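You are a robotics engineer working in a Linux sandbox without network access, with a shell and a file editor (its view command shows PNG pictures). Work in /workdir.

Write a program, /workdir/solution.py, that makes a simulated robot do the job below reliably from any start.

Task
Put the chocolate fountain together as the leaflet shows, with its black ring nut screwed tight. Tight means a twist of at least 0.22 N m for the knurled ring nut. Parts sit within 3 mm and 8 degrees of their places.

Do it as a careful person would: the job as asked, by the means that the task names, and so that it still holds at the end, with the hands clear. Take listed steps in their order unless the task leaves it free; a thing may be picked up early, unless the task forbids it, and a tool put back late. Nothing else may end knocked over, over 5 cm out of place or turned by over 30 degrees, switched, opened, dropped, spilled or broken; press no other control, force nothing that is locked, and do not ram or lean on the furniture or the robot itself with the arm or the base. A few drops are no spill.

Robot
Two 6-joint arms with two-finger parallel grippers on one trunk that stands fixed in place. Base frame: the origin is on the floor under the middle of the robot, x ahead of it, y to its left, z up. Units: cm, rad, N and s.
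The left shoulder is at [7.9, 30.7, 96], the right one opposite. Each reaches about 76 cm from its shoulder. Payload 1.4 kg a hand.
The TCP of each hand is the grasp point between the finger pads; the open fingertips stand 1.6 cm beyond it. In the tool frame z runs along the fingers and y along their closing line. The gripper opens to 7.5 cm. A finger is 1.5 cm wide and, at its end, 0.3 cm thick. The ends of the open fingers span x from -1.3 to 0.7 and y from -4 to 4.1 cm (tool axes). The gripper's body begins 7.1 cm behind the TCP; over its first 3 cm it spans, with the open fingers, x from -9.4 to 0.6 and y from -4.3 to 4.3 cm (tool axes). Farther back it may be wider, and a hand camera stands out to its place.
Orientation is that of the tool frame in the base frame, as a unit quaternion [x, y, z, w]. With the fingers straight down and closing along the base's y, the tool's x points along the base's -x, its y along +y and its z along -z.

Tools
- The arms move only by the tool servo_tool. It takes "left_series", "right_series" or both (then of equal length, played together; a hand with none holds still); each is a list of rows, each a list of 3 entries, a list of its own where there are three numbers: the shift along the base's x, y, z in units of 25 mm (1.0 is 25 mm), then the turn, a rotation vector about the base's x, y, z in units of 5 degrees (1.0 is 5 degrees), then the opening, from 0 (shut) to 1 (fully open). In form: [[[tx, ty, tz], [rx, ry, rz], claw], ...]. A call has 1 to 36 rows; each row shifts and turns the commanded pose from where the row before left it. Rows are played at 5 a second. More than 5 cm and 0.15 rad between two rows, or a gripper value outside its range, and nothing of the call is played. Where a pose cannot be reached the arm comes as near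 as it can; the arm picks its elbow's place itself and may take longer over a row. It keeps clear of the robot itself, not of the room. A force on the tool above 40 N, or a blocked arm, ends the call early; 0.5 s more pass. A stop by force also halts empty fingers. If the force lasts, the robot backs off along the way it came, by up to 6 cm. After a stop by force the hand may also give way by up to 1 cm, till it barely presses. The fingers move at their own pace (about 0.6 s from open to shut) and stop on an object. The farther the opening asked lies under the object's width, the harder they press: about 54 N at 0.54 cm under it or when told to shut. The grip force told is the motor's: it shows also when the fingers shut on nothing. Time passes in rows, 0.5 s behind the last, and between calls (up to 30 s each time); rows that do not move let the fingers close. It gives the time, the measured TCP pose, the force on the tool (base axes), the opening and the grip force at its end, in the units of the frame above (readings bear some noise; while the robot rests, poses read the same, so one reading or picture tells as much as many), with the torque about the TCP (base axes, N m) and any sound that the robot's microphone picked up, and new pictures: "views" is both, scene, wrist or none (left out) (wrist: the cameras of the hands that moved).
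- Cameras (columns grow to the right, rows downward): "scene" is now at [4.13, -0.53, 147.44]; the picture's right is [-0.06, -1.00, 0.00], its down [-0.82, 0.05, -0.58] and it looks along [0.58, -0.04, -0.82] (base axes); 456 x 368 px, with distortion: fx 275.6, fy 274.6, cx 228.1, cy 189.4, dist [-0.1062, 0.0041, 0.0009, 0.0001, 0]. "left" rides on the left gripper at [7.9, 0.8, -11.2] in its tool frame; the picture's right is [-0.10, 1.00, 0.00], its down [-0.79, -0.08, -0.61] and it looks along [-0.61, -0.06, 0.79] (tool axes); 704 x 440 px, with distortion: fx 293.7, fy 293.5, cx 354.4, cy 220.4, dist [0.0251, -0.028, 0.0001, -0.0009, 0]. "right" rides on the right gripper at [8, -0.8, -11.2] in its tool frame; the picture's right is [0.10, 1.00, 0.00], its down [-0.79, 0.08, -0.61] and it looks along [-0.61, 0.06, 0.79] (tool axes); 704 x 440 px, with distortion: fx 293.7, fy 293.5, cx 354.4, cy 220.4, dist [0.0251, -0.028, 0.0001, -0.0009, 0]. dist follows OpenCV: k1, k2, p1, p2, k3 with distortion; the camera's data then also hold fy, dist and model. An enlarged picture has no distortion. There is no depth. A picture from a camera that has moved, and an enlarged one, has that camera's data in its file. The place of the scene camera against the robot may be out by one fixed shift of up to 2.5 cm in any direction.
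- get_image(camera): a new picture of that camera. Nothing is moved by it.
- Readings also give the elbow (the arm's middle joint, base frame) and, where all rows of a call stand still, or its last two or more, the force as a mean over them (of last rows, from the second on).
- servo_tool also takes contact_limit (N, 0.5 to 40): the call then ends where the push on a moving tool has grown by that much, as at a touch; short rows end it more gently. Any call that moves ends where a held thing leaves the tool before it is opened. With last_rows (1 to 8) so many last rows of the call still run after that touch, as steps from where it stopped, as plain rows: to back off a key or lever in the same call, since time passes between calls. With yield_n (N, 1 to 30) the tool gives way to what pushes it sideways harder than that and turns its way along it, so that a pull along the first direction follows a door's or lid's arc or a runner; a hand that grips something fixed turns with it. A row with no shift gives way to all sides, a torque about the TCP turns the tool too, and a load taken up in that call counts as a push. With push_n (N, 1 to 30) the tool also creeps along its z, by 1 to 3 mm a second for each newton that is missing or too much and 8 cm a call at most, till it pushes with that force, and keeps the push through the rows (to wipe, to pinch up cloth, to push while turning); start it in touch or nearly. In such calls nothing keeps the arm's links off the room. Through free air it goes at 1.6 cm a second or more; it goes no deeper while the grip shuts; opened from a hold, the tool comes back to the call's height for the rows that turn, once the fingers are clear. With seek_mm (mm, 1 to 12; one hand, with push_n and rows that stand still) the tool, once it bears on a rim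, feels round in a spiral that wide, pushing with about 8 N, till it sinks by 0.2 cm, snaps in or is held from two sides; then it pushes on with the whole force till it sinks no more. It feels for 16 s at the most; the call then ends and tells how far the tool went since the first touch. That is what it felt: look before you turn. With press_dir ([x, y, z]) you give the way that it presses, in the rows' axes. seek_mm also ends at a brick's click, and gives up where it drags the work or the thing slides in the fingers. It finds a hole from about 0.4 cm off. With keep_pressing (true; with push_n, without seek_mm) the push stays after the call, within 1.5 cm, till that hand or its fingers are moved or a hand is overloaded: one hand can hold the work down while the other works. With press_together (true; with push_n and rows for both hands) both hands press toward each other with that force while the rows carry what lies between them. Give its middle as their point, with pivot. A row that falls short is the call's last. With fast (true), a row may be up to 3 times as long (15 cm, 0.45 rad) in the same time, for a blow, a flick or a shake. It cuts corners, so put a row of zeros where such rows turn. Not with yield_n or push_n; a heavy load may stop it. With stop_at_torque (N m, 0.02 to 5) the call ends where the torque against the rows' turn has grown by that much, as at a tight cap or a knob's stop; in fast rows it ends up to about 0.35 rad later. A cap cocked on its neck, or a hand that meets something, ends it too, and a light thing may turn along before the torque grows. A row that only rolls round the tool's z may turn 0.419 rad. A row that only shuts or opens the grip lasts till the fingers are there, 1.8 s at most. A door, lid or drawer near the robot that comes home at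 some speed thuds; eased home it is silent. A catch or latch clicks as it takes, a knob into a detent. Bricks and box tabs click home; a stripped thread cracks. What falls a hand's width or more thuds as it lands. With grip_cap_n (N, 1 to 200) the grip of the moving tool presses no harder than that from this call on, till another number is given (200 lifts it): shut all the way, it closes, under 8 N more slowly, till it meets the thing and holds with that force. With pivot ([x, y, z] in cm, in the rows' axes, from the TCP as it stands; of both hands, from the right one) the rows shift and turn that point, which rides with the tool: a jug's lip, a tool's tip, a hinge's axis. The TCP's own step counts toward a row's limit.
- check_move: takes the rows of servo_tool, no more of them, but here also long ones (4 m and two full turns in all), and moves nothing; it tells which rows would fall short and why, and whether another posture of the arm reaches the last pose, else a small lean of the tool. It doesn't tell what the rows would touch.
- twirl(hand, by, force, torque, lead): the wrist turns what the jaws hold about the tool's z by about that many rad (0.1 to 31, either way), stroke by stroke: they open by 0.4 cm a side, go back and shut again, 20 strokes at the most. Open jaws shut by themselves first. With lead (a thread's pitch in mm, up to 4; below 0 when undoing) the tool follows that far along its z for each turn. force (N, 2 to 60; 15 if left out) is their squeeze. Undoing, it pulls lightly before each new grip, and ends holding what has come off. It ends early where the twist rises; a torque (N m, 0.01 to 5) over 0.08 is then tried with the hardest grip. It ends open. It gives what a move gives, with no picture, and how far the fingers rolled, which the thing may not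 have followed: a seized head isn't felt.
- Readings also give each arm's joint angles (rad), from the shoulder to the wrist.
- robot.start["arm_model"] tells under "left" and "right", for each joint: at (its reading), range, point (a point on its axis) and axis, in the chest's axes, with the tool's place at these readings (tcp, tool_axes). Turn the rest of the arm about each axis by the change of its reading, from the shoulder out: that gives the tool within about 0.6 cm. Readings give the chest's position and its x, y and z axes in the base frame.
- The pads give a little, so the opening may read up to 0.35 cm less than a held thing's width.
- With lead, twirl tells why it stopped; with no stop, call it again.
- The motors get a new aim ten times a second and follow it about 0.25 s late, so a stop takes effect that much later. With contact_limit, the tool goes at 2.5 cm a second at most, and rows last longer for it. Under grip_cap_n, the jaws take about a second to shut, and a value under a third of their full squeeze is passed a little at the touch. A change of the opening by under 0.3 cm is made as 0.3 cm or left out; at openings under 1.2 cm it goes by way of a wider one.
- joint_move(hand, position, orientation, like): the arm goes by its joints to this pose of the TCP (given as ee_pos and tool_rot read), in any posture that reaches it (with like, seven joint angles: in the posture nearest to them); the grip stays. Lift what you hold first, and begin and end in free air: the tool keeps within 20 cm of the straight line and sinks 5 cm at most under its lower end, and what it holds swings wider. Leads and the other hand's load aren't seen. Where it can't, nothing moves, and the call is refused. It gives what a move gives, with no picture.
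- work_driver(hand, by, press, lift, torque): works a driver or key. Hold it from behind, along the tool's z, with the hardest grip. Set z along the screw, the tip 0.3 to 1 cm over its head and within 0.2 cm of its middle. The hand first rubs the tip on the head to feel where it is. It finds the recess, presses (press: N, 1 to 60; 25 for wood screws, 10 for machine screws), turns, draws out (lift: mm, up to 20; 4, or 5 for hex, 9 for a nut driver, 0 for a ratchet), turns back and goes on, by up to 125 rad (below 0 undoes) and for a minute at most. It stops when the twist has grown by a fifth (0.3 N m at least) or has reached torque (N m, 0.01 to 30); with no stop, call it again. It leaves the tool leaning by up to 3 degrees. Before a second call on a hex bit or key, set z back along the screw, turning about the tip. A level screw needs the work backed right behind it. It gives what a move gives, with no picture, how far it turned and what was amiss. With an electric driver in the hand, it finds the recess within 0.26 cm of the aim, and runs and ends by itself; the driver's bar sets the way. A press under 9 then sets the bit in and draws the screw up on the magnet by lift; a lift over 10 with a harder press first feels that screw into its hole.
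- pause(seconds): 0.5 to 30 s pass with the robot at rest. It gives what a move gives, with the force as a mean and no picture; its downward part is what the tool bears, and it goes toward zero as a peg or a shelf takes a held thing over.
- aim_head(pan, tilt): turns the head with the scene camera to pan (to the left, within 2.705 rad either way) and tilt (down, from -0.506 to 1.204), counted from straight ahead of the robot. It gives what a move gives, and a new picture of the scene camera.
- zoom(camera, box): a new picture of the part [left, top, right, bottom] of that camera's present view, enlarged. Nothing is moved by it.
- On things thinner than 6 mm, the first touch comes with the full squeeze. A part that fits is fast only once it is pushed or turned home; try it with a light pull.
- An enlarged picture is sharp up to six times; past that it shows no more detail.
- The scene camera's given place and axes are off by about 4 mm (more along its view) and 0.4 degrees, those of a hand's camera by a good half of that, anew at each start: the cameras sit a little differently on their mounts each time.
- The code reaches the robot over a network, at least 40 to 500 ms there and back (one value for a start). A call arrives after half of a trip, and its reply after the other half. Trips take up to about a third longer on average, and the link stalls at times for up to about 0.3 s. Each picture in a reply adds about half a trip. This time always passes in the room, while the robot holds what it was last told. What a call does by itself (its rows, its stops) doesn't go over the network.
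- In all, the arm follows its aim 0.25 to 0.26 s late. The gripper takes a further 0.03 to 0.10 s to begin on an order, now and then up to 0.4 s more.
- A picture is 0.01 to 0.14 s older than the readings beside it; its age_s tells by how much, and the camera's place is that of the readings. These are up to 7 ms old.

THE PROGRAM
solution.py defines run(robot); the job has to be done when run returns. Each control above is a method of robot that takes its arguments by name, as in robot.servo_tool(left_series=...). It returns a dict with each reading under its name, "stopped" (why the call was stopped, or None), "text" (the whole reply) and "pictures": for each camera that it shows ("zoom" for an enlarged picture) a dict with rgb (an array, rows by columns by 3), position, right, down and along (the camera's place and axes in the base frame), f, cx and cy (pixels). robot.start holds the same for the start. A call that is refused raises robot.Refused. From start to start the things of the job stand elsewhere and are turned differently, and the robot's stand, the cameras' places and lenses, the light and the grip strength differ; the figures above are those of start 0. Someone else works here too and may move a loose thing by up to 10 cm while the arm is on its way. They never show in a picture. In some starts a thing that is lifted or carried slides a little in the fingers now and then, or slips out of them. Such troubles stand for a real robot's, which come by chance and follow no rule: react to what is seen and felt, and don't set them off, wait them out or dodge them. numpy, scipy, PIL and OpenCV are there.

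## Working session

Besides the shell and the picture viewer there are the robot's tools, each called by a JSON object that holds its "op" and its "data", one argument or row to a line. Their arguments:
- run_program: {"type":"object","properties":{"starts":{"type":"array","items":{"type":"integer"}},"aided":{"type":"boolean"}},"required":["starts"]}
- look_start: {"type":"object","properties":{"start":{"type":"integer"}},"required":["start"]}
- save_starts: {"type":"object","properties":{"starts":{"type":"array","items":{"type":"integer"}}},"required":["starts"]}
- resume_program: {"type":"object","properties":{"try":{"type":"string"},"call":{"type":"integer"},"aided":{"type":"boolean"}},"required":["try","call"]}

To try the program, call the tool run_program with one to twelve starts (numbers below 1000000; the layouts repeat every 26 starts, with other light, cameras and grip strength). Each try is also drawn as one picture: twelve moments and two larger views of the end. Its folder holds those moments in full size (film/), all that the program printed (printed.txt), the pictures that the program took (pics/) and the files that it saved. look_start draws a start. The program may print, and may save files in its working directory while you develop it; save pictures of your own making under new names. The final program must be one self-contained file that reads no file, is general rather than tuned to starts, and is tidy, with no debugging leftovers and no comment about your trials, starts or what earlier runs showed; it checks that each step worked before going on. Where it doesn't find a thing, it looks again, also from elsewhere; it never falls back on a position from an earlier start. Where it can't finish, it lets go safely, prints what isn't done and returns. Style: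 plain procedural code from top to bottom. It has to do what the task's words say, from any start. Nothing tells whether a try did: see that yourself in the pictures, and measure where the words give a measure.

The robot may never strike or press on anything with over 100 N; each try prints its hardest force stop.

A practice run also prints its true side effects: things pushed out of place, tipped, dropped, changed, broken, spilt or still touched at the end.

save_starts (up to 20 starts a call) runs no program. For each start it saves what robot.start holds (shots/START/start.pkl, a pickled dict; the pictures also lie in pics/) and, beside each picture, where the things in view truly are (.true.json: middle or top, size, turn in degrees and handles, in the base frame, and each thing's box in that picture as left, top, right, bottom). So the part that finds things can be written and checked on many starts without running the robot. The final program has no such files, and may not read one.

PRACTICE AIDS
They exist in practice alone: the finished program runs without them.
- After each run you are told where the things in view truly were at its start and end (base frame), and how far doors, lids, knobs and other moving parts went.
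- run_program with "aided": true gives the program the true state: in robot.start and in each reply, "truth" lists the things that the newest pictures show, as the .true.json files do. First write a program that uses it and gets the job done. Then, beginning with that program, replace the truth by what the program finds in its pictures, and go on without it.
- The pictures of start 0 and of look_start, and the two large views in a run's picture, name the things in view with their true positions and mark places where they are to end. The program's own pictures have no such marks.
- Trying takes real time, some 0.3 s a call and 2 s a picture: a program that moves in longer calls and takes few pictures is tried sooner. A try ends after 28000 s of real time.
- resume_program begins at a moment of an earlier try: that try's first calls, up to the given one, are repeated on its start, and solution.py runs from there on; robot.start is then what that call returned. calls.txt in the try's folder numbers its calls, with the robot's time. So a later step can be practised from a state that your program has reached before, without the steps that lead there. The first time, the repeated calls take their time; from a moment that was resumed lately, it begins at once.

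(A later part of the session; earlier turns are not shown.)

```bash
cd /workdir && sed -n 900,1300p solution.py
```

```text
def at_level(name, pose, eye, level):
    """The pose moved along the line of sight till the part's lowest point lies at the level."""
    sight = on_axis(pose, HEIGHT[name] / 2) - eye
    return shifted(pose, sight * (level - outline(name, pose)[:, 2].min()) / sight[2])


def vague(name, pose):
    lean = 0.015 if HEIGHT[name] > 8 and stands(pose) else 0.18 if name == "nut" else 0.07
    return doubt(0.5, 0.6, lean, 1.2 if name in PATTERNED else 0.003, HEIGHT[name] / 2)


def leave_loose(job, name, pose):
    put(job, name, None, pose, vague(name, pose))


def overlaps(job, name, pose, eye):
    """Whether a part at this pose would stand where another is. One that was fumbled may lie on the fountain."""
    sight = unit(on_axis(pose, HEIGHT[name] / 2) - eye)
    core = on_axis(pose, HEIGHT[name] / 2) + np.linspace(-2, 2, 5)[:, None] * sight
    return any(np.hypot(*inward(where, core)[:, :2].T).min() < 0.8 * max(RADIUS[name], RADIUS[other])
               and -2 < inward(where, core[2])[2] < HEIGHT[other] + 2
               for other, where in surroundings(job, name, *assembly(job) * (name == job.fumbled)).items())


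def nut_is_black(view, pose):
    """Whether the picture is dark where a nut at this pose would be, as it is not on the leaflet's drawings."""
    pixels = project(view, outward(pose, (RADIUS["nut"] - 0.3) * ring(np.arange(24) * np.pi / 12) + 0.8 * UP))
    columns, rows = np.clip(pixels.astype(int), 0, np.array(view["mask"].shape[::-1]) - 1).T
    return np.median(view["image"][rows, columns]) < 168


def candidates(name, views, spots, effort):
    """The likeliest poses of a part that rests near the spots, best first, each with its score."""
    hits, guesses = [], [resting(name, rotation, 0 * UP) for rotation in stances(name, effort)]
    for spot in spots:
        for guess in (shifted(guess, spot) for guess in guesses):
            view = best_view(views, on_axis(guess, HEIGHT[name] / 2))
            score, pose = slide(name, guess, view, {}, 3.6, 2 if RADIUS[name] < 4.5 and effort < 2 else 3)
            hits.append((score, at_level(name, pose, view["pose"][0], spot[2])))
    picked = []
    for _, pose in sorted(hits, key=lambda hit: -hit[0])[:2000]:
        if len(picked) < (5, 20, 30)[effort] and all(np.linalg.norm(pose[0] - other[0]) > 2.5 or
                                                     pose[1][:, 2] @ other[1][:, 2] < 0.7 for other in picked):
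            picked.append(pose)
    hits = []
    for pose in picked:
        view = best_view(views, on_axis(pose, HEIGHT[name] / 2))
        match = locate(name, pose, view, {}, vague(name, pose))
        if name != "nut" or nut_is_black(view, match["pose"]):
            hits.append((min(match["score"], (3 if stands(match["pose"]) else 1.3) * match["worst"]), match["pose"]))
    return sorted((hit for hit in hits if hit[0] > 0.25), key=lambda hit: -hit[0])


def confirm(job, camera, name, pose):
    """See from near whether a loose part is at about this pose. If not, it is forgotten."""
    leave_loose(job, name, pose)
    if not look(job, camera, [name], least=0.36):
        forget(job, name)


def search(job, camera, spots):
    """Look for the missing parts near the spots, the surest first. One that was fumbled may lie any way up."""
    views = survey(job, camera, spots)
    for efforts in ((0, 2), (1,)):
        hits = [(score - 0.06 * sum(np.linalg.norm(pose[0] - place) < 2 for place in job.failed_at), name, pose)
                for name in SEAT if name not in job.anchor for effort in efforts if effort < 2 or name == job.fumbled
                for score, pose in candidates(name, views, spots, effort)]
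        for _, name, pose in sorted(hits, key=lambda hit: -hit[0]):
            if name not in job.anchor and not overlaps(job, name, pose, views[0]["pose"][0]):
                confirm(job, camera, name, pose)


def base_in_sight(job):
    return bool({"base", "basin"} & set(look(job, "scene", assembly(job), least=0.36)))


def search_base(job, spots):
    """Look for the base near the spots, or for the basin once that covers it."""
    mark, rise = ("basin", SEAT["basin"][0]) if "basin" in assembly(job) else ("base", 0)
    last = job.anchor.get("base")
    for _, pose in candidates(mark, survey(job, "scene", spots), spots + rise * UP, 0):
        leave_loose(job, "base", raised(pose, -rise))
        if base_in_sight(job):
            job.table = job.table or pose_of(job, "base")[0][2]
            return True
        leave_loose(job, "base", last or pose)
    return False


def aim_head(job, pan, tilt):
    take_readings(job, job.robot.aim_head(pan=pan, tilt=tilt))
    job.lens["scene"] = make_view(job.reply["pictures"]["scene"])
    doubt_world(job, 0.4)


def glances(job, hands=()):
    """Yield the scene camera as the head stands and turned a few other ways, then the hands' cameras over the table."""
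    yield "scene"
    pan, tilt = job.robot.start["head pan, tilt"]
    for left, down in ((0.3, 0), (-0.3, 0), (0, -0.25), (0, 0)):
        aim_head(job, pan + left, tilt + down)
        yield "scene"
    for hand in hands:
        for bearing in np.array([0.4, -0.3]) * SIDE[hand]:
            place = np.r_[(shoulder(hand) + 36 * ring(bearing))[:2], job.table + 30]
            tools = [(place, tool_axes(bearing - 0.3 * SIDE[hand], lean)) for lean in (0.2, 0.4, 0.6)]
            travel(job, hand, within_reach(job, hand, tools))
            yield hand
        park(job, hand)


def basin_fell_on_base(job):
    loose = "basin" in job.anchor and job.parent["basin"] is None
    return loose and np.hypot(*(pose_of(job, "basin")[0] - pose_of(job, "base")[0])[:2]) < 14


def find_base(job):
    """See that the base is where it was, else search for it."""
    if job.table:
        loosen(job, "base", 0.2, 0.02, 0.001)
        if base_in_sight(job) or basin_fell_on_base(job):
            return
    middle = np.array([shoulder("left")[0] + 40, 0, job.table or shoulder("left")[2] - 22])
    spots = np.concatenate([spots_near(middle + level * UP, 42) for level in ([0] if job.table else ladder(12, 4))])
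    if not any(search_base(job, spots) for _ in glances(job)):
        raise Trouble("the base is not to be seen")
    if "basin" not in assembly(job):
        job.spots += list(pose_of(job, "base")[0] + 5 * ring(np.arange(6) * np.pi / 3))


def find_parts(job, wanted):
    """See that the loose parts are where they were, else search the table for them."""
    last = {name: pose_of(job, name) for name in SEAT if name in job.anchor and job.parent[name] is None}
    for name, pose in last.items():
        if name != job.fumbled:
            confirm(job, "scene", name, pose)
            continue
        # It may have dropped into its seat.
        put(job, name, "base", (SEAT[name][0] * UP, np.eye(3)), doubt(0.05, 0.5, 0.02, 1.2 * (name in PATTERNED)))
        if not look(job, "scene", [name], least=0.42):
            forget(job, name)
    spots = spots_near(np.array([shoulder("left")[0] + 40, 0, job.table + 0.5]), 70)
    if job.fumbled:
        spots = np.r_[spots, on_axis(pose_of(job, "base"), 6.8) + 4.5 * ring(np.arange(6) * np.pi / 3)]
    for camera in glances(job, sorted(job.calibrated)):
        if SEAT.keys() - job.anchor.keys():
            search(job, camera, spots)
        if all(name in job.anchor or name != wanted and name in last for name in SEAT):
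            break
    job.fumbled = None
    for hand in HANDS:
        park(job, hand)
    for name in last.keys() - job.anchor.keys() - {wanted}:
        leave_loose(job, name, last[name])
    if wanted not in job.anchor:
        raise Trouble(f"the {wanted} is not to be seen")


# ---------------------------------------------------------------- choosing a grip

# Height of the fingertips on the part, its width there, and the least, best and greatest tilt of the fingers.
GRIP = {"basin": (2.25, 0.3, (0.2, 0.35, 0.9)), "nut": (0.4, 5.7, (-0.45, 0.1, 0.85)),
        "auger": (13.6, 1.0, (0.3, 0.8, 1.5)), "column": (10.0, 3.5, (0.6, 1.0, 1.5)),
        "large tier": (2.45, 4.35, (0.5, 0.9, 1.1)), "medium tier": (2.45, 4.35, (0.4, 0.8, 1.1)),
        "small tier": (2.45, 4.35, (0.3, 0.8, 1.1)), "crown": (1.9, 5.5, (0.2, 0.7, 1.1))}
ROCKS = ("basin", "crown")  # held by a slanting wall; the pads set the other parts square between them
# Height of each part on the base: in its seat, and where it first meets what it goes onto.
SEAT = {"basin": (6.2, 8.6), "nut": (6.59, 8.6), "auger": (6.2, 8.6), "column": (6.2, 21.9), "large tier": (10.4, 21.5),
        "medium tier": (13.6, 21.5), "small tier": (16.8, 21.5), "crown": (21.0, 22.4)}


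def grip_pose(name, tilt, side):
    """The tool's pose in the frame of the part. The side is that of the basin's wall, or an end of the column."""
    wall, end = (side, 0) if name == "basin" else (0, side)
    axes = turn([-0.075 * wall, 0, 0]) @ tool_axes(0, tilt)
    tips = max(abs(np.cos(tilt)) + 0.8 * max(np.sin(tilt), 0), 0.8)
    height = 1.4 - tips if name == "crown" and abs(tilt) > 2 else GRIP[name][0] + tips + {0: 0, 1: 3, -1: -8.7}[end]
    return np.array([0, 8.7 * wall, height]) - axes @ PAD, axes


def opening(name):
    return min(GRIP[name][1] + 2.6, 7.5)


def backed(tool, distance):
    return shifted(tool, -distance * tool[1][:, 2])


def entry(name):
    return SEAT[name][1] - SEAT[name][0]


def seat_pose(job, name):
    if "tier" in name or name == "crown":
        return raised(pose_of(job, "column"), SEAT[name][0] - SEAT["column"][0])
    return raised(pose_of(job, "base"), SEAT[name][0])


def tool_for(pose, grip, heading):
    """The pose of a tool that points to the heading and, with this grip, has its part at the pose."""
    return compose(nudge(facing(pose, heading), np.r_[0, 0, 0, 0, 0, -heading_of(grip[1])]), grip)


def merit(job, hand, name, grip, pose, heading, rise, obstacles):
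    """How well the hand can work on a part at the pose and up to rise above it: 2 at best, under 0 if it cannot."""
    tool = tool_for(pose, grip, heading)
    q, slack = read_joints(job, hand, tool)
    if slack > 0.06:
        slack = min(slack, *(read_joints(job, hand, other)[1] for other in (backed(tool, 4), shifted(tool, rise * UP))))
    if slack < 0.06:
        return slack - 1.06
    shape = hand_points(opening(name))
    points = np.concatenate([outward(tool, shape), outward(backed(tool, 4), shape)])
    lowest = min(outline(name, pose)[:, 2].min(), job.table + 1.5)
    room = min(clearance(points + 0.6 * UP * (inward(tool, points)[:, 2:] > -1), obstacles),
               body_clearance(job, points), 5 * (points[:, 2].min() - lowest) + 0.4,
               0.56 * (outward(tool, shape[shape[:, 2] < -5])[:, 2].min() - job.table) - 0.35)
    if room < 0.6:
        return room / 10 - 0.1
    return max(min(slack / 0.35, 1) + min(room / 2, 1) - 0.15 * q[4] ** 2 - 0.05 * q[5] ** 2, 0.01)


def best_heading(job, hand, name, grip, pose, rise, obstacles):
    away = pose[0] - shoulder(hand)
    return max((merit(job, hand, name, grip, pose, heading, rise, obstacles), heading)
               for heading in np.arctan2(away[1], away[0]) + ladder(1.8, 0.2))


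def grips_at(job, name, pose, rise, any_tilt=False):
    """Merit and heading of each grip (hand, tilt, side) that can work on a part at the pose and up to rise above it."""
    obstacles, found, (least, _, most) = surroundings(job, name), {}, GRIP[name][2]
    fingers, itself = hand_points(opening(name) - 0.8), {name: (0 * UP, np.eye(3))}
    sides = (1, -1) if name == "basin" else (0, 1, -1) if name == "column" and not stands(pose) else (0,)
    for tilt in ladder(3.0, 0.135):
        for side in sides:
            grip = grip_pose(name, tilt, side)
            if least <= tilt <= most or any_tilt and clearance(outward(grip, fingers), itself) > 0.3:
                for hand in HANDS:
                    found[hand, tilt, side] = best_heading(job, hand, name, grip, pose, rise, obstacles)
    return {grip: result for grip, result in found.items() if result[0] > 0}


def shared_grips(name, here, there):
    """The grips that serve at both places, each with its worth."""
    def worth(merits, tilt, side):
        return min(merits) + 0.2 * sum(merits) - 0.6 * min(abs(tilt - GRIP[name][2][1]), 1.5) - 0.2 * abs(side)

    return [(worth((here[grip][0], there[grip][0]), *grip[1:]), grip) for grip in here if grip in there]


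def rests(job, name, spots, may_lie):
    """Poses in which the part has room on the spots, each with a cost, the cheapest first."""
    obstacles, found, ways = surroundings(job, name), [], [(0, np.eye(3))]
    if may_lie:
        tilt = LYING[name] + 0.4 * (name == "crown")  # a crown that is being turned over may tip the last bit
        ways = [(2 * (name == "auger"), np.eye(3))] + [(1, way) for way in leans(tilt, 8)]
    for cost, pose in ((cost, resting(name, way, spot)) for spot in spots for cost, way in ways):
        room = min(clearance(outline(name, raised(pose, lift)), obstacles) for lift in (0, 3, 6, 9))
        if room > 2:
            found.append((cost - room / 20, pose))
    return sorted(found, key=lambda rest: rest[0])


def spots_between(job):
    """Places between those where parts have stood, which must be over the table too."""
    known = job.spots + [pose_of(job, name)[0] for name in job.anchor if job.parent[name] is None]
    middles = {tuple(6 * np.round((a + b)[:2] / 12)) for a, b in combinations(known, 2)}
    return [np.r_[middle, job.table + 1] for middle in sorted(middles)]


def plan_way(job, name, spots):
    """Hand, grip and heading to take a part with, and where to set it down for another grip if one will not do."""
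    pose = pose_of(job, name)
    here, stops = grips_at(job, name, pose, 3, True), None
    goals = [(9, None, grips_at(job, name, seat_pose(job, name), entry(name) + 2))]
    for _ in range(3 if here else 0):
        plans = [(min(worth, onward), grip, stop) for onward, stop, there in goals
                 for worth, grip in shared_grips(name, here, there)]
        if plans:
            _, (hand, tilt, side), stop = max(plans, key=lambda plan: plan[0])
            return hand, grip_pose(name, tilt, side), here[hand, tilt, side][1], stop
        if stops is None:
            under = np.r_[on_axis(pose, HEIGHT[name] / 2)[:2], outline(name, pose)[:, 2].min()]
            places = rests(job, name, spots + [under] * int(not stands(pose)),
                           name == "auger" or name in LYING and not stands(pose))
            stops = [(cost, stop, grips_at(job, name, stop, 3, True)) for cost, stop in places]
        earlier = []
        for cost, stop, grips in stops:
            worths = [min(worth, onward) for onward, _, there in goals for worth, _ in shared_grips(name, grips, there)]
            if worths:
                earlier.append((max(worths) - cost, stop, grips))
        goals = earlier
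    return None


# ---------------------------------------------------------------- taking a part

MARKS = ("base", "basin", "large tier", "medium tier", "small tier", "column")


def calibrate(job, hand):
    """Look at the base and the parts round it, to learn the errors of the arm."""
    job.cov[SLOT[hand], SLOT[hand]] += np.diag(ARM_ERROR ** 2)
    base = pose_of(job, "base")[0]
    away = unit((base - shoulder(hand)) * (1, 1, 0))
    marks = [name for name in MARKS if name in job.anchor]
    if "basin" in assembly(job):
        marks.remove("base")
    heading = np.arctan2(away[1], away[0])
    tools = [(base - short * away + 24 * UP, tool_axes(heading, 0.1 + short / 60)) for short in range(14, 44, 4)]
    for tool in [tool for tool in tools if read_joints(job, hand, tool)[1] > 0.25][:3:2]:
        travel(job, hand, tool)
        if look(job, hand, marks, least=0.4) or look(job, hand, marks[:1]):
            job.calibrated.add(hand)
            break
    park(job, hand)
    find_base(job)
    if np.linalg.norm(pose_of(job, "base")[0] - base) > 1 or hand not in job.calibrated:
        job.calibrated.discard(hand)
        raise Trouble(f"the {hand} camera did not find the base where it was")


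def review(job, wanted):
    """With the arms out of the way, see where everything is, and make sure that the arms' errors are known."""
    for hand in HANDS:
        park(job, hand)
    find_base(job)
    if not any(held_by(job, hand) for hand in HANDS):
        find_parts(job, wanted)
        for hand in HANDS:
            if hand not in job.calibrated:
                calibrate(job, hand)


def holds(job, hand, name):
    return job.claw[hand] == 0 and job.width[hand] > max(0.4 * GRIP[name][1], GRIP[name][1] - 1.6)


def grip_doubt(name, pose, slide, sideways, pitch):
    """Covariance of a held part's nudge, where it slides on the pads and pitches about the line between them."""
    back, roll = pose[1].T, 0.045 if name in ROCKS else 0.008
    lever = np.block([[back, back @ np.cross(np.eye(3), pose[0] - PAD).T], [0 * back, back]])
    return lever @ np.diag(np.square([slide, sideways, slide, roll, pitch, roll])) @ lever.T + doubt(0, 0, 0, 0.04)


def loosen_grip(job, name, slid):
    job.cov[SLOT[name], SLOT[name]] += slid ** 2 * grip_doubt(name, local_pose(job, name), 0.8, 0.15, 0.22)


def see_load(job, hand, name):
    """See how the held part lies in the fingers, in which it may have slid. Faint matches are tried last."""
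    known = job.cov[SLOT[name], SLOT[name]].copy()
    for camera, slid, least in ((hand, 0.1, 0.42), (hand, 0.5, 0.42), (hand, 0.1, 0.3), (hand, 0.5, 0.26),
                                ("scene", 0.4, 0.45), (hand, 1.3, 0.28)):
        job.cov[SLOT[name], SLOT[name]] = known
        loosen_grip(job, name, slid)
        if holds(job, hand, name) and look(job, camera, [name], least=least):
            return
    raise Trouble(f"the {name} is not in the fingers as it should be")


def see_part(job, hand, name):
    """See a part that is to be taken, which may have been pushed a little."""
    for moved, least in ((0.3, 0.37), (0.9, 0.28)):
        loosen(job, job.parent[name] or name, moved, moved ** 2 / 2, moved ** 2 / 40)
        if look(job, hand, [name], least=least):
            return
    raise Trouble(f"the {hand} camera does not find the {name}")


def reach_for(job, hand, name, grip, heading):
    """Bring the open fingers round a part, looking at it on the way."""
    job.claw[hand] = opening(name) / 7.5
    if HEIGHT[name] > 10 and stands(pose_of(job, name)):
        top = on_axis(pose_of(job, name), HEIGHT[name] + 3)
        travel(job, hand, within_reach(job, hand, [(top - back * ring(heading), tool_axes(heading, 0.3 + back / 40))
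                                                   for back in (12, 15, 18, 21, 24)]))
        see_part(job, hand, name)
    tool = tool_for(pose_of(job, name), grip, heading)
    travel(job, hand, within_reach(job, hand, [backed(tool, distance) for distance in (10, 7, 4)]))
    for distance, within in ((3, 0.25), (0, 0.12)):
        see_part(job, hand, name)
        settle(job, hand, backed(tool_for(pose_of(job, name), grip, heading), distance), within)


def lift_clear(job, hand, name):
    """Draw the held part up off the fountain, if it is on it."""
    seat = seat_pose(job, name)
    place = inward(seat, pose_of(job, name)[0])
    if np.hypot(*place[:2]) < 3 and place[2] < entry(name) + 1:
        tools = [shifted(pose_of(job, hand), (entry(name) + gap - place[2]) * seat[1][:, 2]) for gap in (1.8, 1.2, 0.6)]
        glide(job, hand, within_reach(job, hand, tools), pace=0.25)


def take(job, hand, name, grip, heading):
    """Grip a part and lift it."""
    reach_for(job, hand, name, grip, heading)
    pose = pose_of(job, name)
    set_claw(job, hand, 0)
```

```bash
cd /workdir && sed -n 1300,1700p solution.py
```

```text
    set_claw(job, hand, 0)
    if not holds(job, hand, name):
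        raise Trouble(f"the fingers missed the {name}")
    if job.parent[name] is None and name != "auger" and angle(pose[1][:, 2], UP) < 0.05:
        job.spots.append(pose[0])
    job.taken = pose_of(job, hand)
    held = compose(invert(job.taken), pose)
    if name not in ROCKS:
        square = swing(held[1][:, 2], held[1][:, 2] * (1, 0, 1))
        held = PAD + square @ (held[0] - PAD), square @ held[1]
    put(job, name, hand, held, grip_doubt(name, held, 0.18, 0.2, 0.04))
    glide(job, hand, shifted(job.taken, 3 * way_up(pose)))
    lift_clear(job, hand, name)
    see_load(job, hand, name)


# ---------------------------------------------------------------- setting it down

def carry(job, hand, name, goal, rise):
    """Bring the held part upright over a goal, some way more than rise above it."""
    grip = invert(local_pose(job, name))
    worth, heading = best_heading(job, hand, name, grip, goal, rise + 2, surroundings(job))
    if worth < -0.07:
        raise Trouble(f"the {name} cannot be set down as it is held")
    travel(job, hand, within_reach(job, hand, [tool_for(raised(goal, rise + gap), grip, heading) for gap in (4, 3, 2)]))


def see_seat(job, hand, name):
    """See how the held part stands to the fountain."""
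    stack = assembly(job)
    for moved in (0.05, 0.7):
        loosen(job, "base", moved, moved / 5, 0.001)
        found = look(job, "scene", stack + [name]) + look(job, hand, [name] + stack, [name, stack[0]])
        if set(found) & set(stack):
            return
    raise Trouble("the fountain is not where it was")


def height_over(job, name, goal):
    return (pose_of(job, name)[0] - goal[0]) @ way_up(goal)


def descend(job, hand, name, goal, floor, free):
    """Lower the held part, or the hand itself, toward a goal, steering it while it is higher than free.

    It stops at the height floor, or where it stays behind the command. Gives by how much it does.
    """
    lags = []
    while (height := height_over(job, name, goal)) > floor:
        tool = pose_of(job, hand)
        if height > free:
            centred = tool_for(raised(goal, height), invert(local_pose(job, name)), heading_of(tool[1]))
            tool = nudge(tool, 0.6 * twist_to(tool, centred))
        step = 0.8 if 3.6 < height < entry(name) - 1.5 else 0.4
        glide(job, hand, shifted(tool, -step * way_up(goal)))
        lags.append(step - height + height_over(job, name, goal))
        pressed = np.cumsum(lags[:-4:-1]).max()
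        if pressed > (0.6 if len(lags) > 3 else 1.0) or sum(lags) > 3:
            return pressed
    return 0.0


def swivel(job, hand, pose, grip, first, last, step=0.135, shift=0.0, **options):
    """Swing the hand round a part's axis from one heading to another, while that axis moves by the shift."""
    shares = np.linspace(0, 1, int(np.ceil(abs(last - first) / step + 1e-6)) + 1)
    tools = [tool_for(shifted(pose, share * shift), grip, first + share * (last - first)) for share in shares]
    aims = [reading(job, hand, tool) for tool in tools]
    return play(job, hand, aims[1:], start=aims[0], **options)


def swing_range(job, hand, name, grip, pose, heading, span):
    """The headings, counter-clockwise end first, between which the hand can swing round a part."""
    obstacles, ends = surroundings(job, name), []
    for way in (0.1, -0.1):
        end = heading
        while abs(end - heading) < span - 0.05 and merit(job, hand, name, grip, pose, end + way, 1, obstacles) > 0.5:
            end += way
        ends.append(end)
    return ends


def meet_pin(job, hand, goal):
    """Turn the pressing auger to and fro till it sinks onto its six-sided pin."""
    height, heading = height_over(job, "auger", goal), heading_of(pose_of(job, hand)[1])
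    pose, grip, now = raised(goal, height), invert(local_pose(job, "auger")), heading
    for end in swing_range(job, hand, "auger", grip, pose, heading, 0.7):
        while abs(end - now) > 0.05 and height_over(job, "auger", goal) > height - 0.3:
            swivel(job, hand, pose, grip, now, now := now + 0.1 * np.sign(end - now), 0.06)


def wiggle(job, hand):
    """Circle the pressing hand ever wider, so that a caught edge slips free."""
    spiral = np.linspace(0.15, 0.5, 18)[:, None] * ring(np.arange(18) * np.pi / 4)
    play(job, hand, [shifted(job.read[hand], shift) for shift in spiral] + [job.read[hand]])


def press_home(job, hand, name, goal, free, enough):
    """Lower the held part till it bears, and work it down while it is higher than enough. Tells whether it is down."""
    for _ in range(12):
        pressed = descend(job, hand, name, goal, -1.5, free)
        height = height_over(job, name, goal)
        if name == "auger" and enough < height < 1.75:
            meet_pin(job, hand, goal)
        elif name != "nut" and height > enough:
            wiggle(job, hand)
        # Take the push off, but leave what the joints' friction needs if the part is on its way again.
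        sunk = height - height_over(job, name, goal)
        glide(job, hand, shifted(pose_of(job, hand), max(pressed - sunk - 0.5 * (sunk > 0.25), 0) * way_up(goal)))
        if name == "nut" and height > enough:
            still_pushing = play(job, hand, [], 3, push_n=7, seek_mm=4, press_dir=list(-goal[1][:, 2]))
            level = pose_of(job, name)[0] + 1.5 * still_pushing * UP, goal[1]
            glide(job, hand, tool_for(level, invert(local_pose(job, name)), heading_of(pose_of(job, hand)[1])))
        sank = height_over(job, name, goal) < height - 0.25
        if not sank:
            break
    return height_over(job, name, goal) < enough


def insert(job, hand, name):
    """Put the held part onto the fountain; the nut as far as its thread."""
    carry(job, hand, name, seat_pose(job, name), entry(name))
    see_load(job, hand, name)
    for part in {"auger", "column"} & set(assembly(job)):
        loosen(job, part, 0.01, 0.01, 0.008)
    free = {"auger": 2.1, "column": 2.6}.get(name, entry(name) + 0.1)
    enough = {"nut": 1.35, "column": 2.7}.get(name, 0.7)  # the column slides into the neck by itself
    for _ in range(4):
        see_seat(job, hand, name)
        seat = seat_pose(job, name)
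        hover = raised(seat, min(height_over(job, name, seat), entry(name) + 2.5))
        settle(job, hand, tool_for(hover, invert(local_pose(job, name)), heading_of(pose_of(job, hand)[1])), 0.3)
        descend(job, hand, name, seat, entry(name) + 1.2, free)
        see_seat(job, hand, name)
        if press_home(job, hand, name, seat_pose(job, name), free, enough):
            return
        lift_clear(job, hand, name)
        loosen_grip(job, name, 0.4)
        see_load(job, hand, name)
    raise Trouble(f"the {name} does not go down to its seat")


def back_off(job, hand):
    tool = pose_of(job, hand)
    tools = [backed(tool, distance) for distance in (5, 4, 3)] + [shifted(tool, 3 * UP)]
    glide(job, hand, within_reach(job, hand, tools))


def release(job, hand, name):
    """Leave the held part on the fountain."""
    pose = compose(invert(pose_of(job, "base")), pose_of(job, name))
    fall = max(pose[0][2] - SEAT[name][0], 0) * (name == "column")
    set_claw(job, hand, opening(name))
    settled = (pose[0][2] - 0.8 * fall) * UP, swing(pose[1][:, 2], UP) @ pose[1]
    put(job, name, "base", settled, doubt(0.04, 0.3 + 0.3 * fall, 0.015, 0.05))
    back_off(job, hand)


def in_seat(job, name):
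    """Whether a part sits upright in its seat; the nut, on its thread."""
    off = twist_to(facing(seat_pose(job, name), 0), facing(pose_of(job, name), 0))
    return (job.parent[name] == "base" and off[2] < {"nut": 1.3, "column": 0.5}.get(name, 0.3)
            and np.hypot(*off[:2]) < 0.25 and np.hypot(*off[3:5]) < 0.12)


def set_aside(job, hand, name, poses):
    """Set the held part down in the first of these poses that the hand can serve."""
    grip, obstacles = invert(local_pose(job, name)), surroundings(job)
    goal = next((pose for pose in poses if best_heading(job, hand, name, grip, pose, 2, obstacles)[0] > -0.07), None)
    if goal is None:
        raise Trouble(f"no room to set the {name} down")
    carry(job, hand, name, goal, 0)
    press_home(job, hand, name, goal, 1.0, np.inf)
    pose = pose_of(job, name)
    set_claw(job, hand, opening(name))
    leave_loose(job, name, pose)
    job.fumbled = None if stands(goal) else name
    back_off(job, hand)


def fetch(job, name):
    """Take a part with a grip that can seat it, by way of the table if need be. Gives the hand."""
    for _ in range(4):
        if job.parent[name] in HANDS:
            return job.parent[name]
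        plan = plan_way(job, name, job.spots) or plan_way(job, name, spots_between(job))
        if not plan:
            raise Trouble(f"no hand can bring the {name} to its seat")
        hand, grip, heading, stop = plan
        take(job, hand, name, grip, heading)
        if stop:
            set_aside(job, hand, name, [stop])
            review(job, name)
    raise Trouble(f"the {name} does not stay as it is set down")


def mount(job, name):
    """Put a part on the fountain, and see from near and from afar that it sits in its seat."""
    found = []
    if not in_seat(job, name):
        hand = fetch(job, name)
        insert(job, hand, name)
        release(job, hand, name)
        loosen(job, "base", 0.15, 0.02, 0.001)
        found = look(job, hand, assembly(job), [name])
        park(job, hand)
    loosen(job, name, 0.01, 0.1, 0.005)
    if name not in found + look(job, "scene", assembly(job)[::-1], [name, "basin"]):
        leave_loose(job, name, pose_of(job, name))
        raise Trouble(f"the {name} is not to be seen in its seat")
    if not in_seat(job, name):
        raise Trouble(f"the {name} is not in its seat")
    if name != "nut":
        pose = local_pose(job, name)
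        put(job, name, "base", (np.r_[pose[0][:2], SEAT[name][0]], pose[1]), doubt(0.04, 0.04, 0.008, 0.05))


# ---------------------------------------------------------------- the ring nut

STIFF = 0.18  # N m beyond the joints' friction, at which a stroke stops
TIGHT = 0.40  # N m as read: the 0.22 that is asked, the joints' friction and a margin


def see_nut(job, hand):
    """See the nut on its thread between the open fingers. Gives its pose."""
    put(job, "nut", "base", (local_pose(job, "nut")[0][2] * UP, np.eye(3)), doubt(0.03, 0.1, 0.015, 0.5))
    for moved in (0.1, 0.5):
        loosen(job, "base", moved, 0.02, 0.001)
        if "nut" in look(job, hand, ["nut", "base"], ["nut"]):
            return raised(pose_of(job, "base"), local_pose(job, "nut")[0][2])
    raise Trouble("the nut is not to be seen on its thread")


def feel_floor(job, hand, grip, heading):
    """Touch the basin's floor with the open fingers, as the camera may misjudge their height.

    Gives the grip mended so that they cannot rub there, which would drag the base and pass for a tight nut.
    """
    def touching():
        return tool_for(raised(seat_pose(job, "nut"), -GRIP["nut"][0]), grip, heading)

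    pressed = descend(job, hand, hand, touching(), -0.9, np.inf)
    see_nut(job, hand)
    error = height_over(job, hand, touching())
    glide(job, hand, shifted(pose_of(job, hand), (pressed + 1) * UP))
    return shifted(grip, (np.clip(error, -0.7, 0.8) + 0.1) * UP)


def grip_nut(job, hand, grip, heading, wander=0.0):
    """Let the nut go, swing the hand to the heading and grip again.

    The arm's errors make its circle wander, which would drag the base. Gives the shift that mends the stroke back.
    """
    set_claw(job, hand, opening("nut"))
    pose, start = see_nut(job, hand), heading_of(pose_of(job, hand)[1])
    centred = reading(job, hand, tool_for(pose, grip, start))[0]
    swivel(job, hand, pose, grip, start, heading, shift=-wander)
    pose = see_nut(job, hand)
    settle(job, hand, tool_for(pose, grip, heading), 0.15)
    set_claw(job, hand, 0)
    return (centred - reading(job, hand, tool_for(pose, grip, start))[0]) * (1, 1, 0)


def turn_nut(job, hand, grip, first, last, push, step, shift):
    """Turn the gripped nut under a light push. Tells whether the whole stroke was made."""
    pose = raised(pose_of(job, "base"), local_pose(job, "nut")[0][2])
    glide(job, hand, shifted(pose_of(job, hand), -push * UP), still=0)
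    whole = swivel(job, hand, pose, grip, first, last, step, shift, stop_at_torque=STIFF if last < first else 1.0)
    if whole:
        glide(job, hand, shifted(pose_of(job, hand), push * UP), still=0)
    return whole


def tighten(job, hand, grip, heading):
    """Turn the gripped nut on in small steps till the twist reads tight, pushing ever harder so that the base stays."""
    pose, push, twists = raised(pose_of(job, "base"), SEAT["nut"][0]), 0.0, [0.0]
    while len(twists) < 16 and sum(twist > TIGHT for twist in twists) < 2:
        more = 0.7 if not push else 0.12 * (0.2 < twists[-1] < TIGHT)
        glide(job, hand, shifted(pose_of(job, hand), -more * UP), still=0)
        swivel(job, hand, pose, grip, heading, heading := heading - (0.005 if twists[-1] > TIGHT else 0.02))
        twists.append(job.reply[hand + "_torque"][2])
        push += more
    glide(job, hand, shifted(pose_of(job, hand), push * UP))
    return sum(twist > TIGHT for twist in twists) > 1


def screw_nut(job, name):
    """Turn the nut down its thread, stroke by stroke, till it bears the full twist in its seat."""
    grips = grips_at(job, name, pose_of(job, name), 3)
    if not grips:
        raise Trouble("no hand can turn the nut")
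    hand, tilt, side = max(shared_grips(name, grips, grips))[1]
    grip, heading = grip_pose(name, tilt, side), grips[hand, tilt, side][1]
    reach_for(job, hand, name, grip, heading)
    grip = feel_floor(job, hand, grip, heading)
    first, last = swing_range(job, hand, name, grip, pose_of(job, name), heading, 1.4)
    swivel(job, hand, pose_of(job, name), grip, heading, last)
    middle, stops, wander = (first + last) / 2 + 0.15, 0, 0.0
    for _ in range(int(120 / max(first - last, 1))):
        wander = grip_nut(job, hand, grip, first, wander)
        height = height_over(job, name, seat_pose(job, name))
        if turn_nut(job, hand, grip, first, last, 0.3, 0.135 if height > 0.12 else 0.05, wander):
            continue
        stops, wander = stops + 1, 0.0
        if height > 0.25 and stops % 2 == 0:
            # Stiff while it is still high: it is cocked, so undo it and begin anew.
            for _ in range(int(42 * max(1 - height, 0) / (first - last)) + 1):
                turn_nut(job, hand, grip, last, first, 0.0, 0.135, grip_nut(job, hand, grip, last))
        elif height <= 0.25:
            grip_nut(job, hand, grip, middle)
            if height_over(job, name, seat_pose(job, name)) < 0.15 and tighten(job, hand, grip, middle):
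                set_claw(job, hand, opening(name))
                return back_off(job, hand)
        if stops > 5:
            break
    raise Trouble("the nut does not come tight")


# ---------------------------------------------------------------- the whole job

def free_hand(job, hand, name, keep):
    """After trouble, get a hand clear. A part that it still holds stays in it, or with keep false is set down."""
    if held_by(job, hand) and holds(job, hand, name):
        try:
            lift_clear(job, hand, name)
        except Trouble:
            return release(job, hand, name)
        if not keep:
            set_aside(job, hand, name, [pose for _, pose in rests(job, name, job.spots, name in LYING)])
    elif np.linalg.norm(pose_of(job, hand)[0] - park_pose(hand)[0]) > 8:
        if held_by(job, hand):
            leave_loose(job, name, (np.r_[pose_of(job, name)[0][:2], job.table], np.eye(3)))
        job.calibrated.discard(hand)
        set_claw(job, hand, opening(name))
        if clearance(outward(pose_of(job, hand), hand_points(job.width[hand])), surroundings(job)) < 2.5:
            back_off(job, hand)


def recover(job, name, keep):
    """Get the hands clear, and trust no longer where a loose part was thought to be."""
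    if name in job.anchor and job.parent[name] is None:
        job.failed_at.append(pose_of(job, name)[0])
    for hand in HANDS:
        free_hand(job, hand, name, keep)
    if job.parent.get(name) is None:
        job.fumbled = name
    elif job.parent[name] == "base":
        loosen(job, name, 0.02, 0.2, 0.01, 1.2 * (name in PATTERNED))


def persist(job, step, name):
    """Do a step; where it goes wrong, look round and try again."""
    for attempt in range(8):
        try:
            if attempt:
                recover(job, name, attempt % 2)
            review(job, name)
            return step(job, name)
        except (Trouble, job.robot.Refused) as trouble:
            print(f"{name}: {trouble}")
    raise Trouble(f"giving up on the {name}")


def inspect(job, name):
    """With the hands away, see that the finished fountain stands whole."""
    for part in assembly(job)[:-2]:
        loosen(job, part, 0.02, 0.2, 0.01)
    found = look(job, "scene", assembly(job), [name])
    for part in SEAT:
        if not in_seat(job, part) or part == name and name not in found:
            raise Trouble(f"the {part} is not to be seen in its seat")


def run(robot):
    job = new_job(robot)
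    steps = [(f"put the {name} on", mount, name) for name in SEAT]
    steps.insert(2, ("screw the nut tight", screw_nut, "nut"))
    steps.append(("check the finished fountain", inspect, "crown"))
    try:
        unfold(job)
        while steps:
            persist(job, *steps[0][1:])
            steps.pop(0)
        print("The fountain is together and its nut is tight.")
    except (Trouble, robot.Refused) as trouble:
        print(f"Stopped, {trouble}. Not done: " + ", ".join(words for words, _, _ in steps))
        for hand in HANDS if job.table else ():
            try:
                free_hand(job, hand, steps[0][2], False)
                park(job, hand)
            except (Trouble, robot.Refused) as trouble:
                print(f"The {hand} hand is not clear: {trouble}")
```

```bash
cd /workdir && cp solution.py tmp/final_057.py && grep -n -i "truth\|open(\|dbg\|pickle" solution.py
```

```text
(no output)
```

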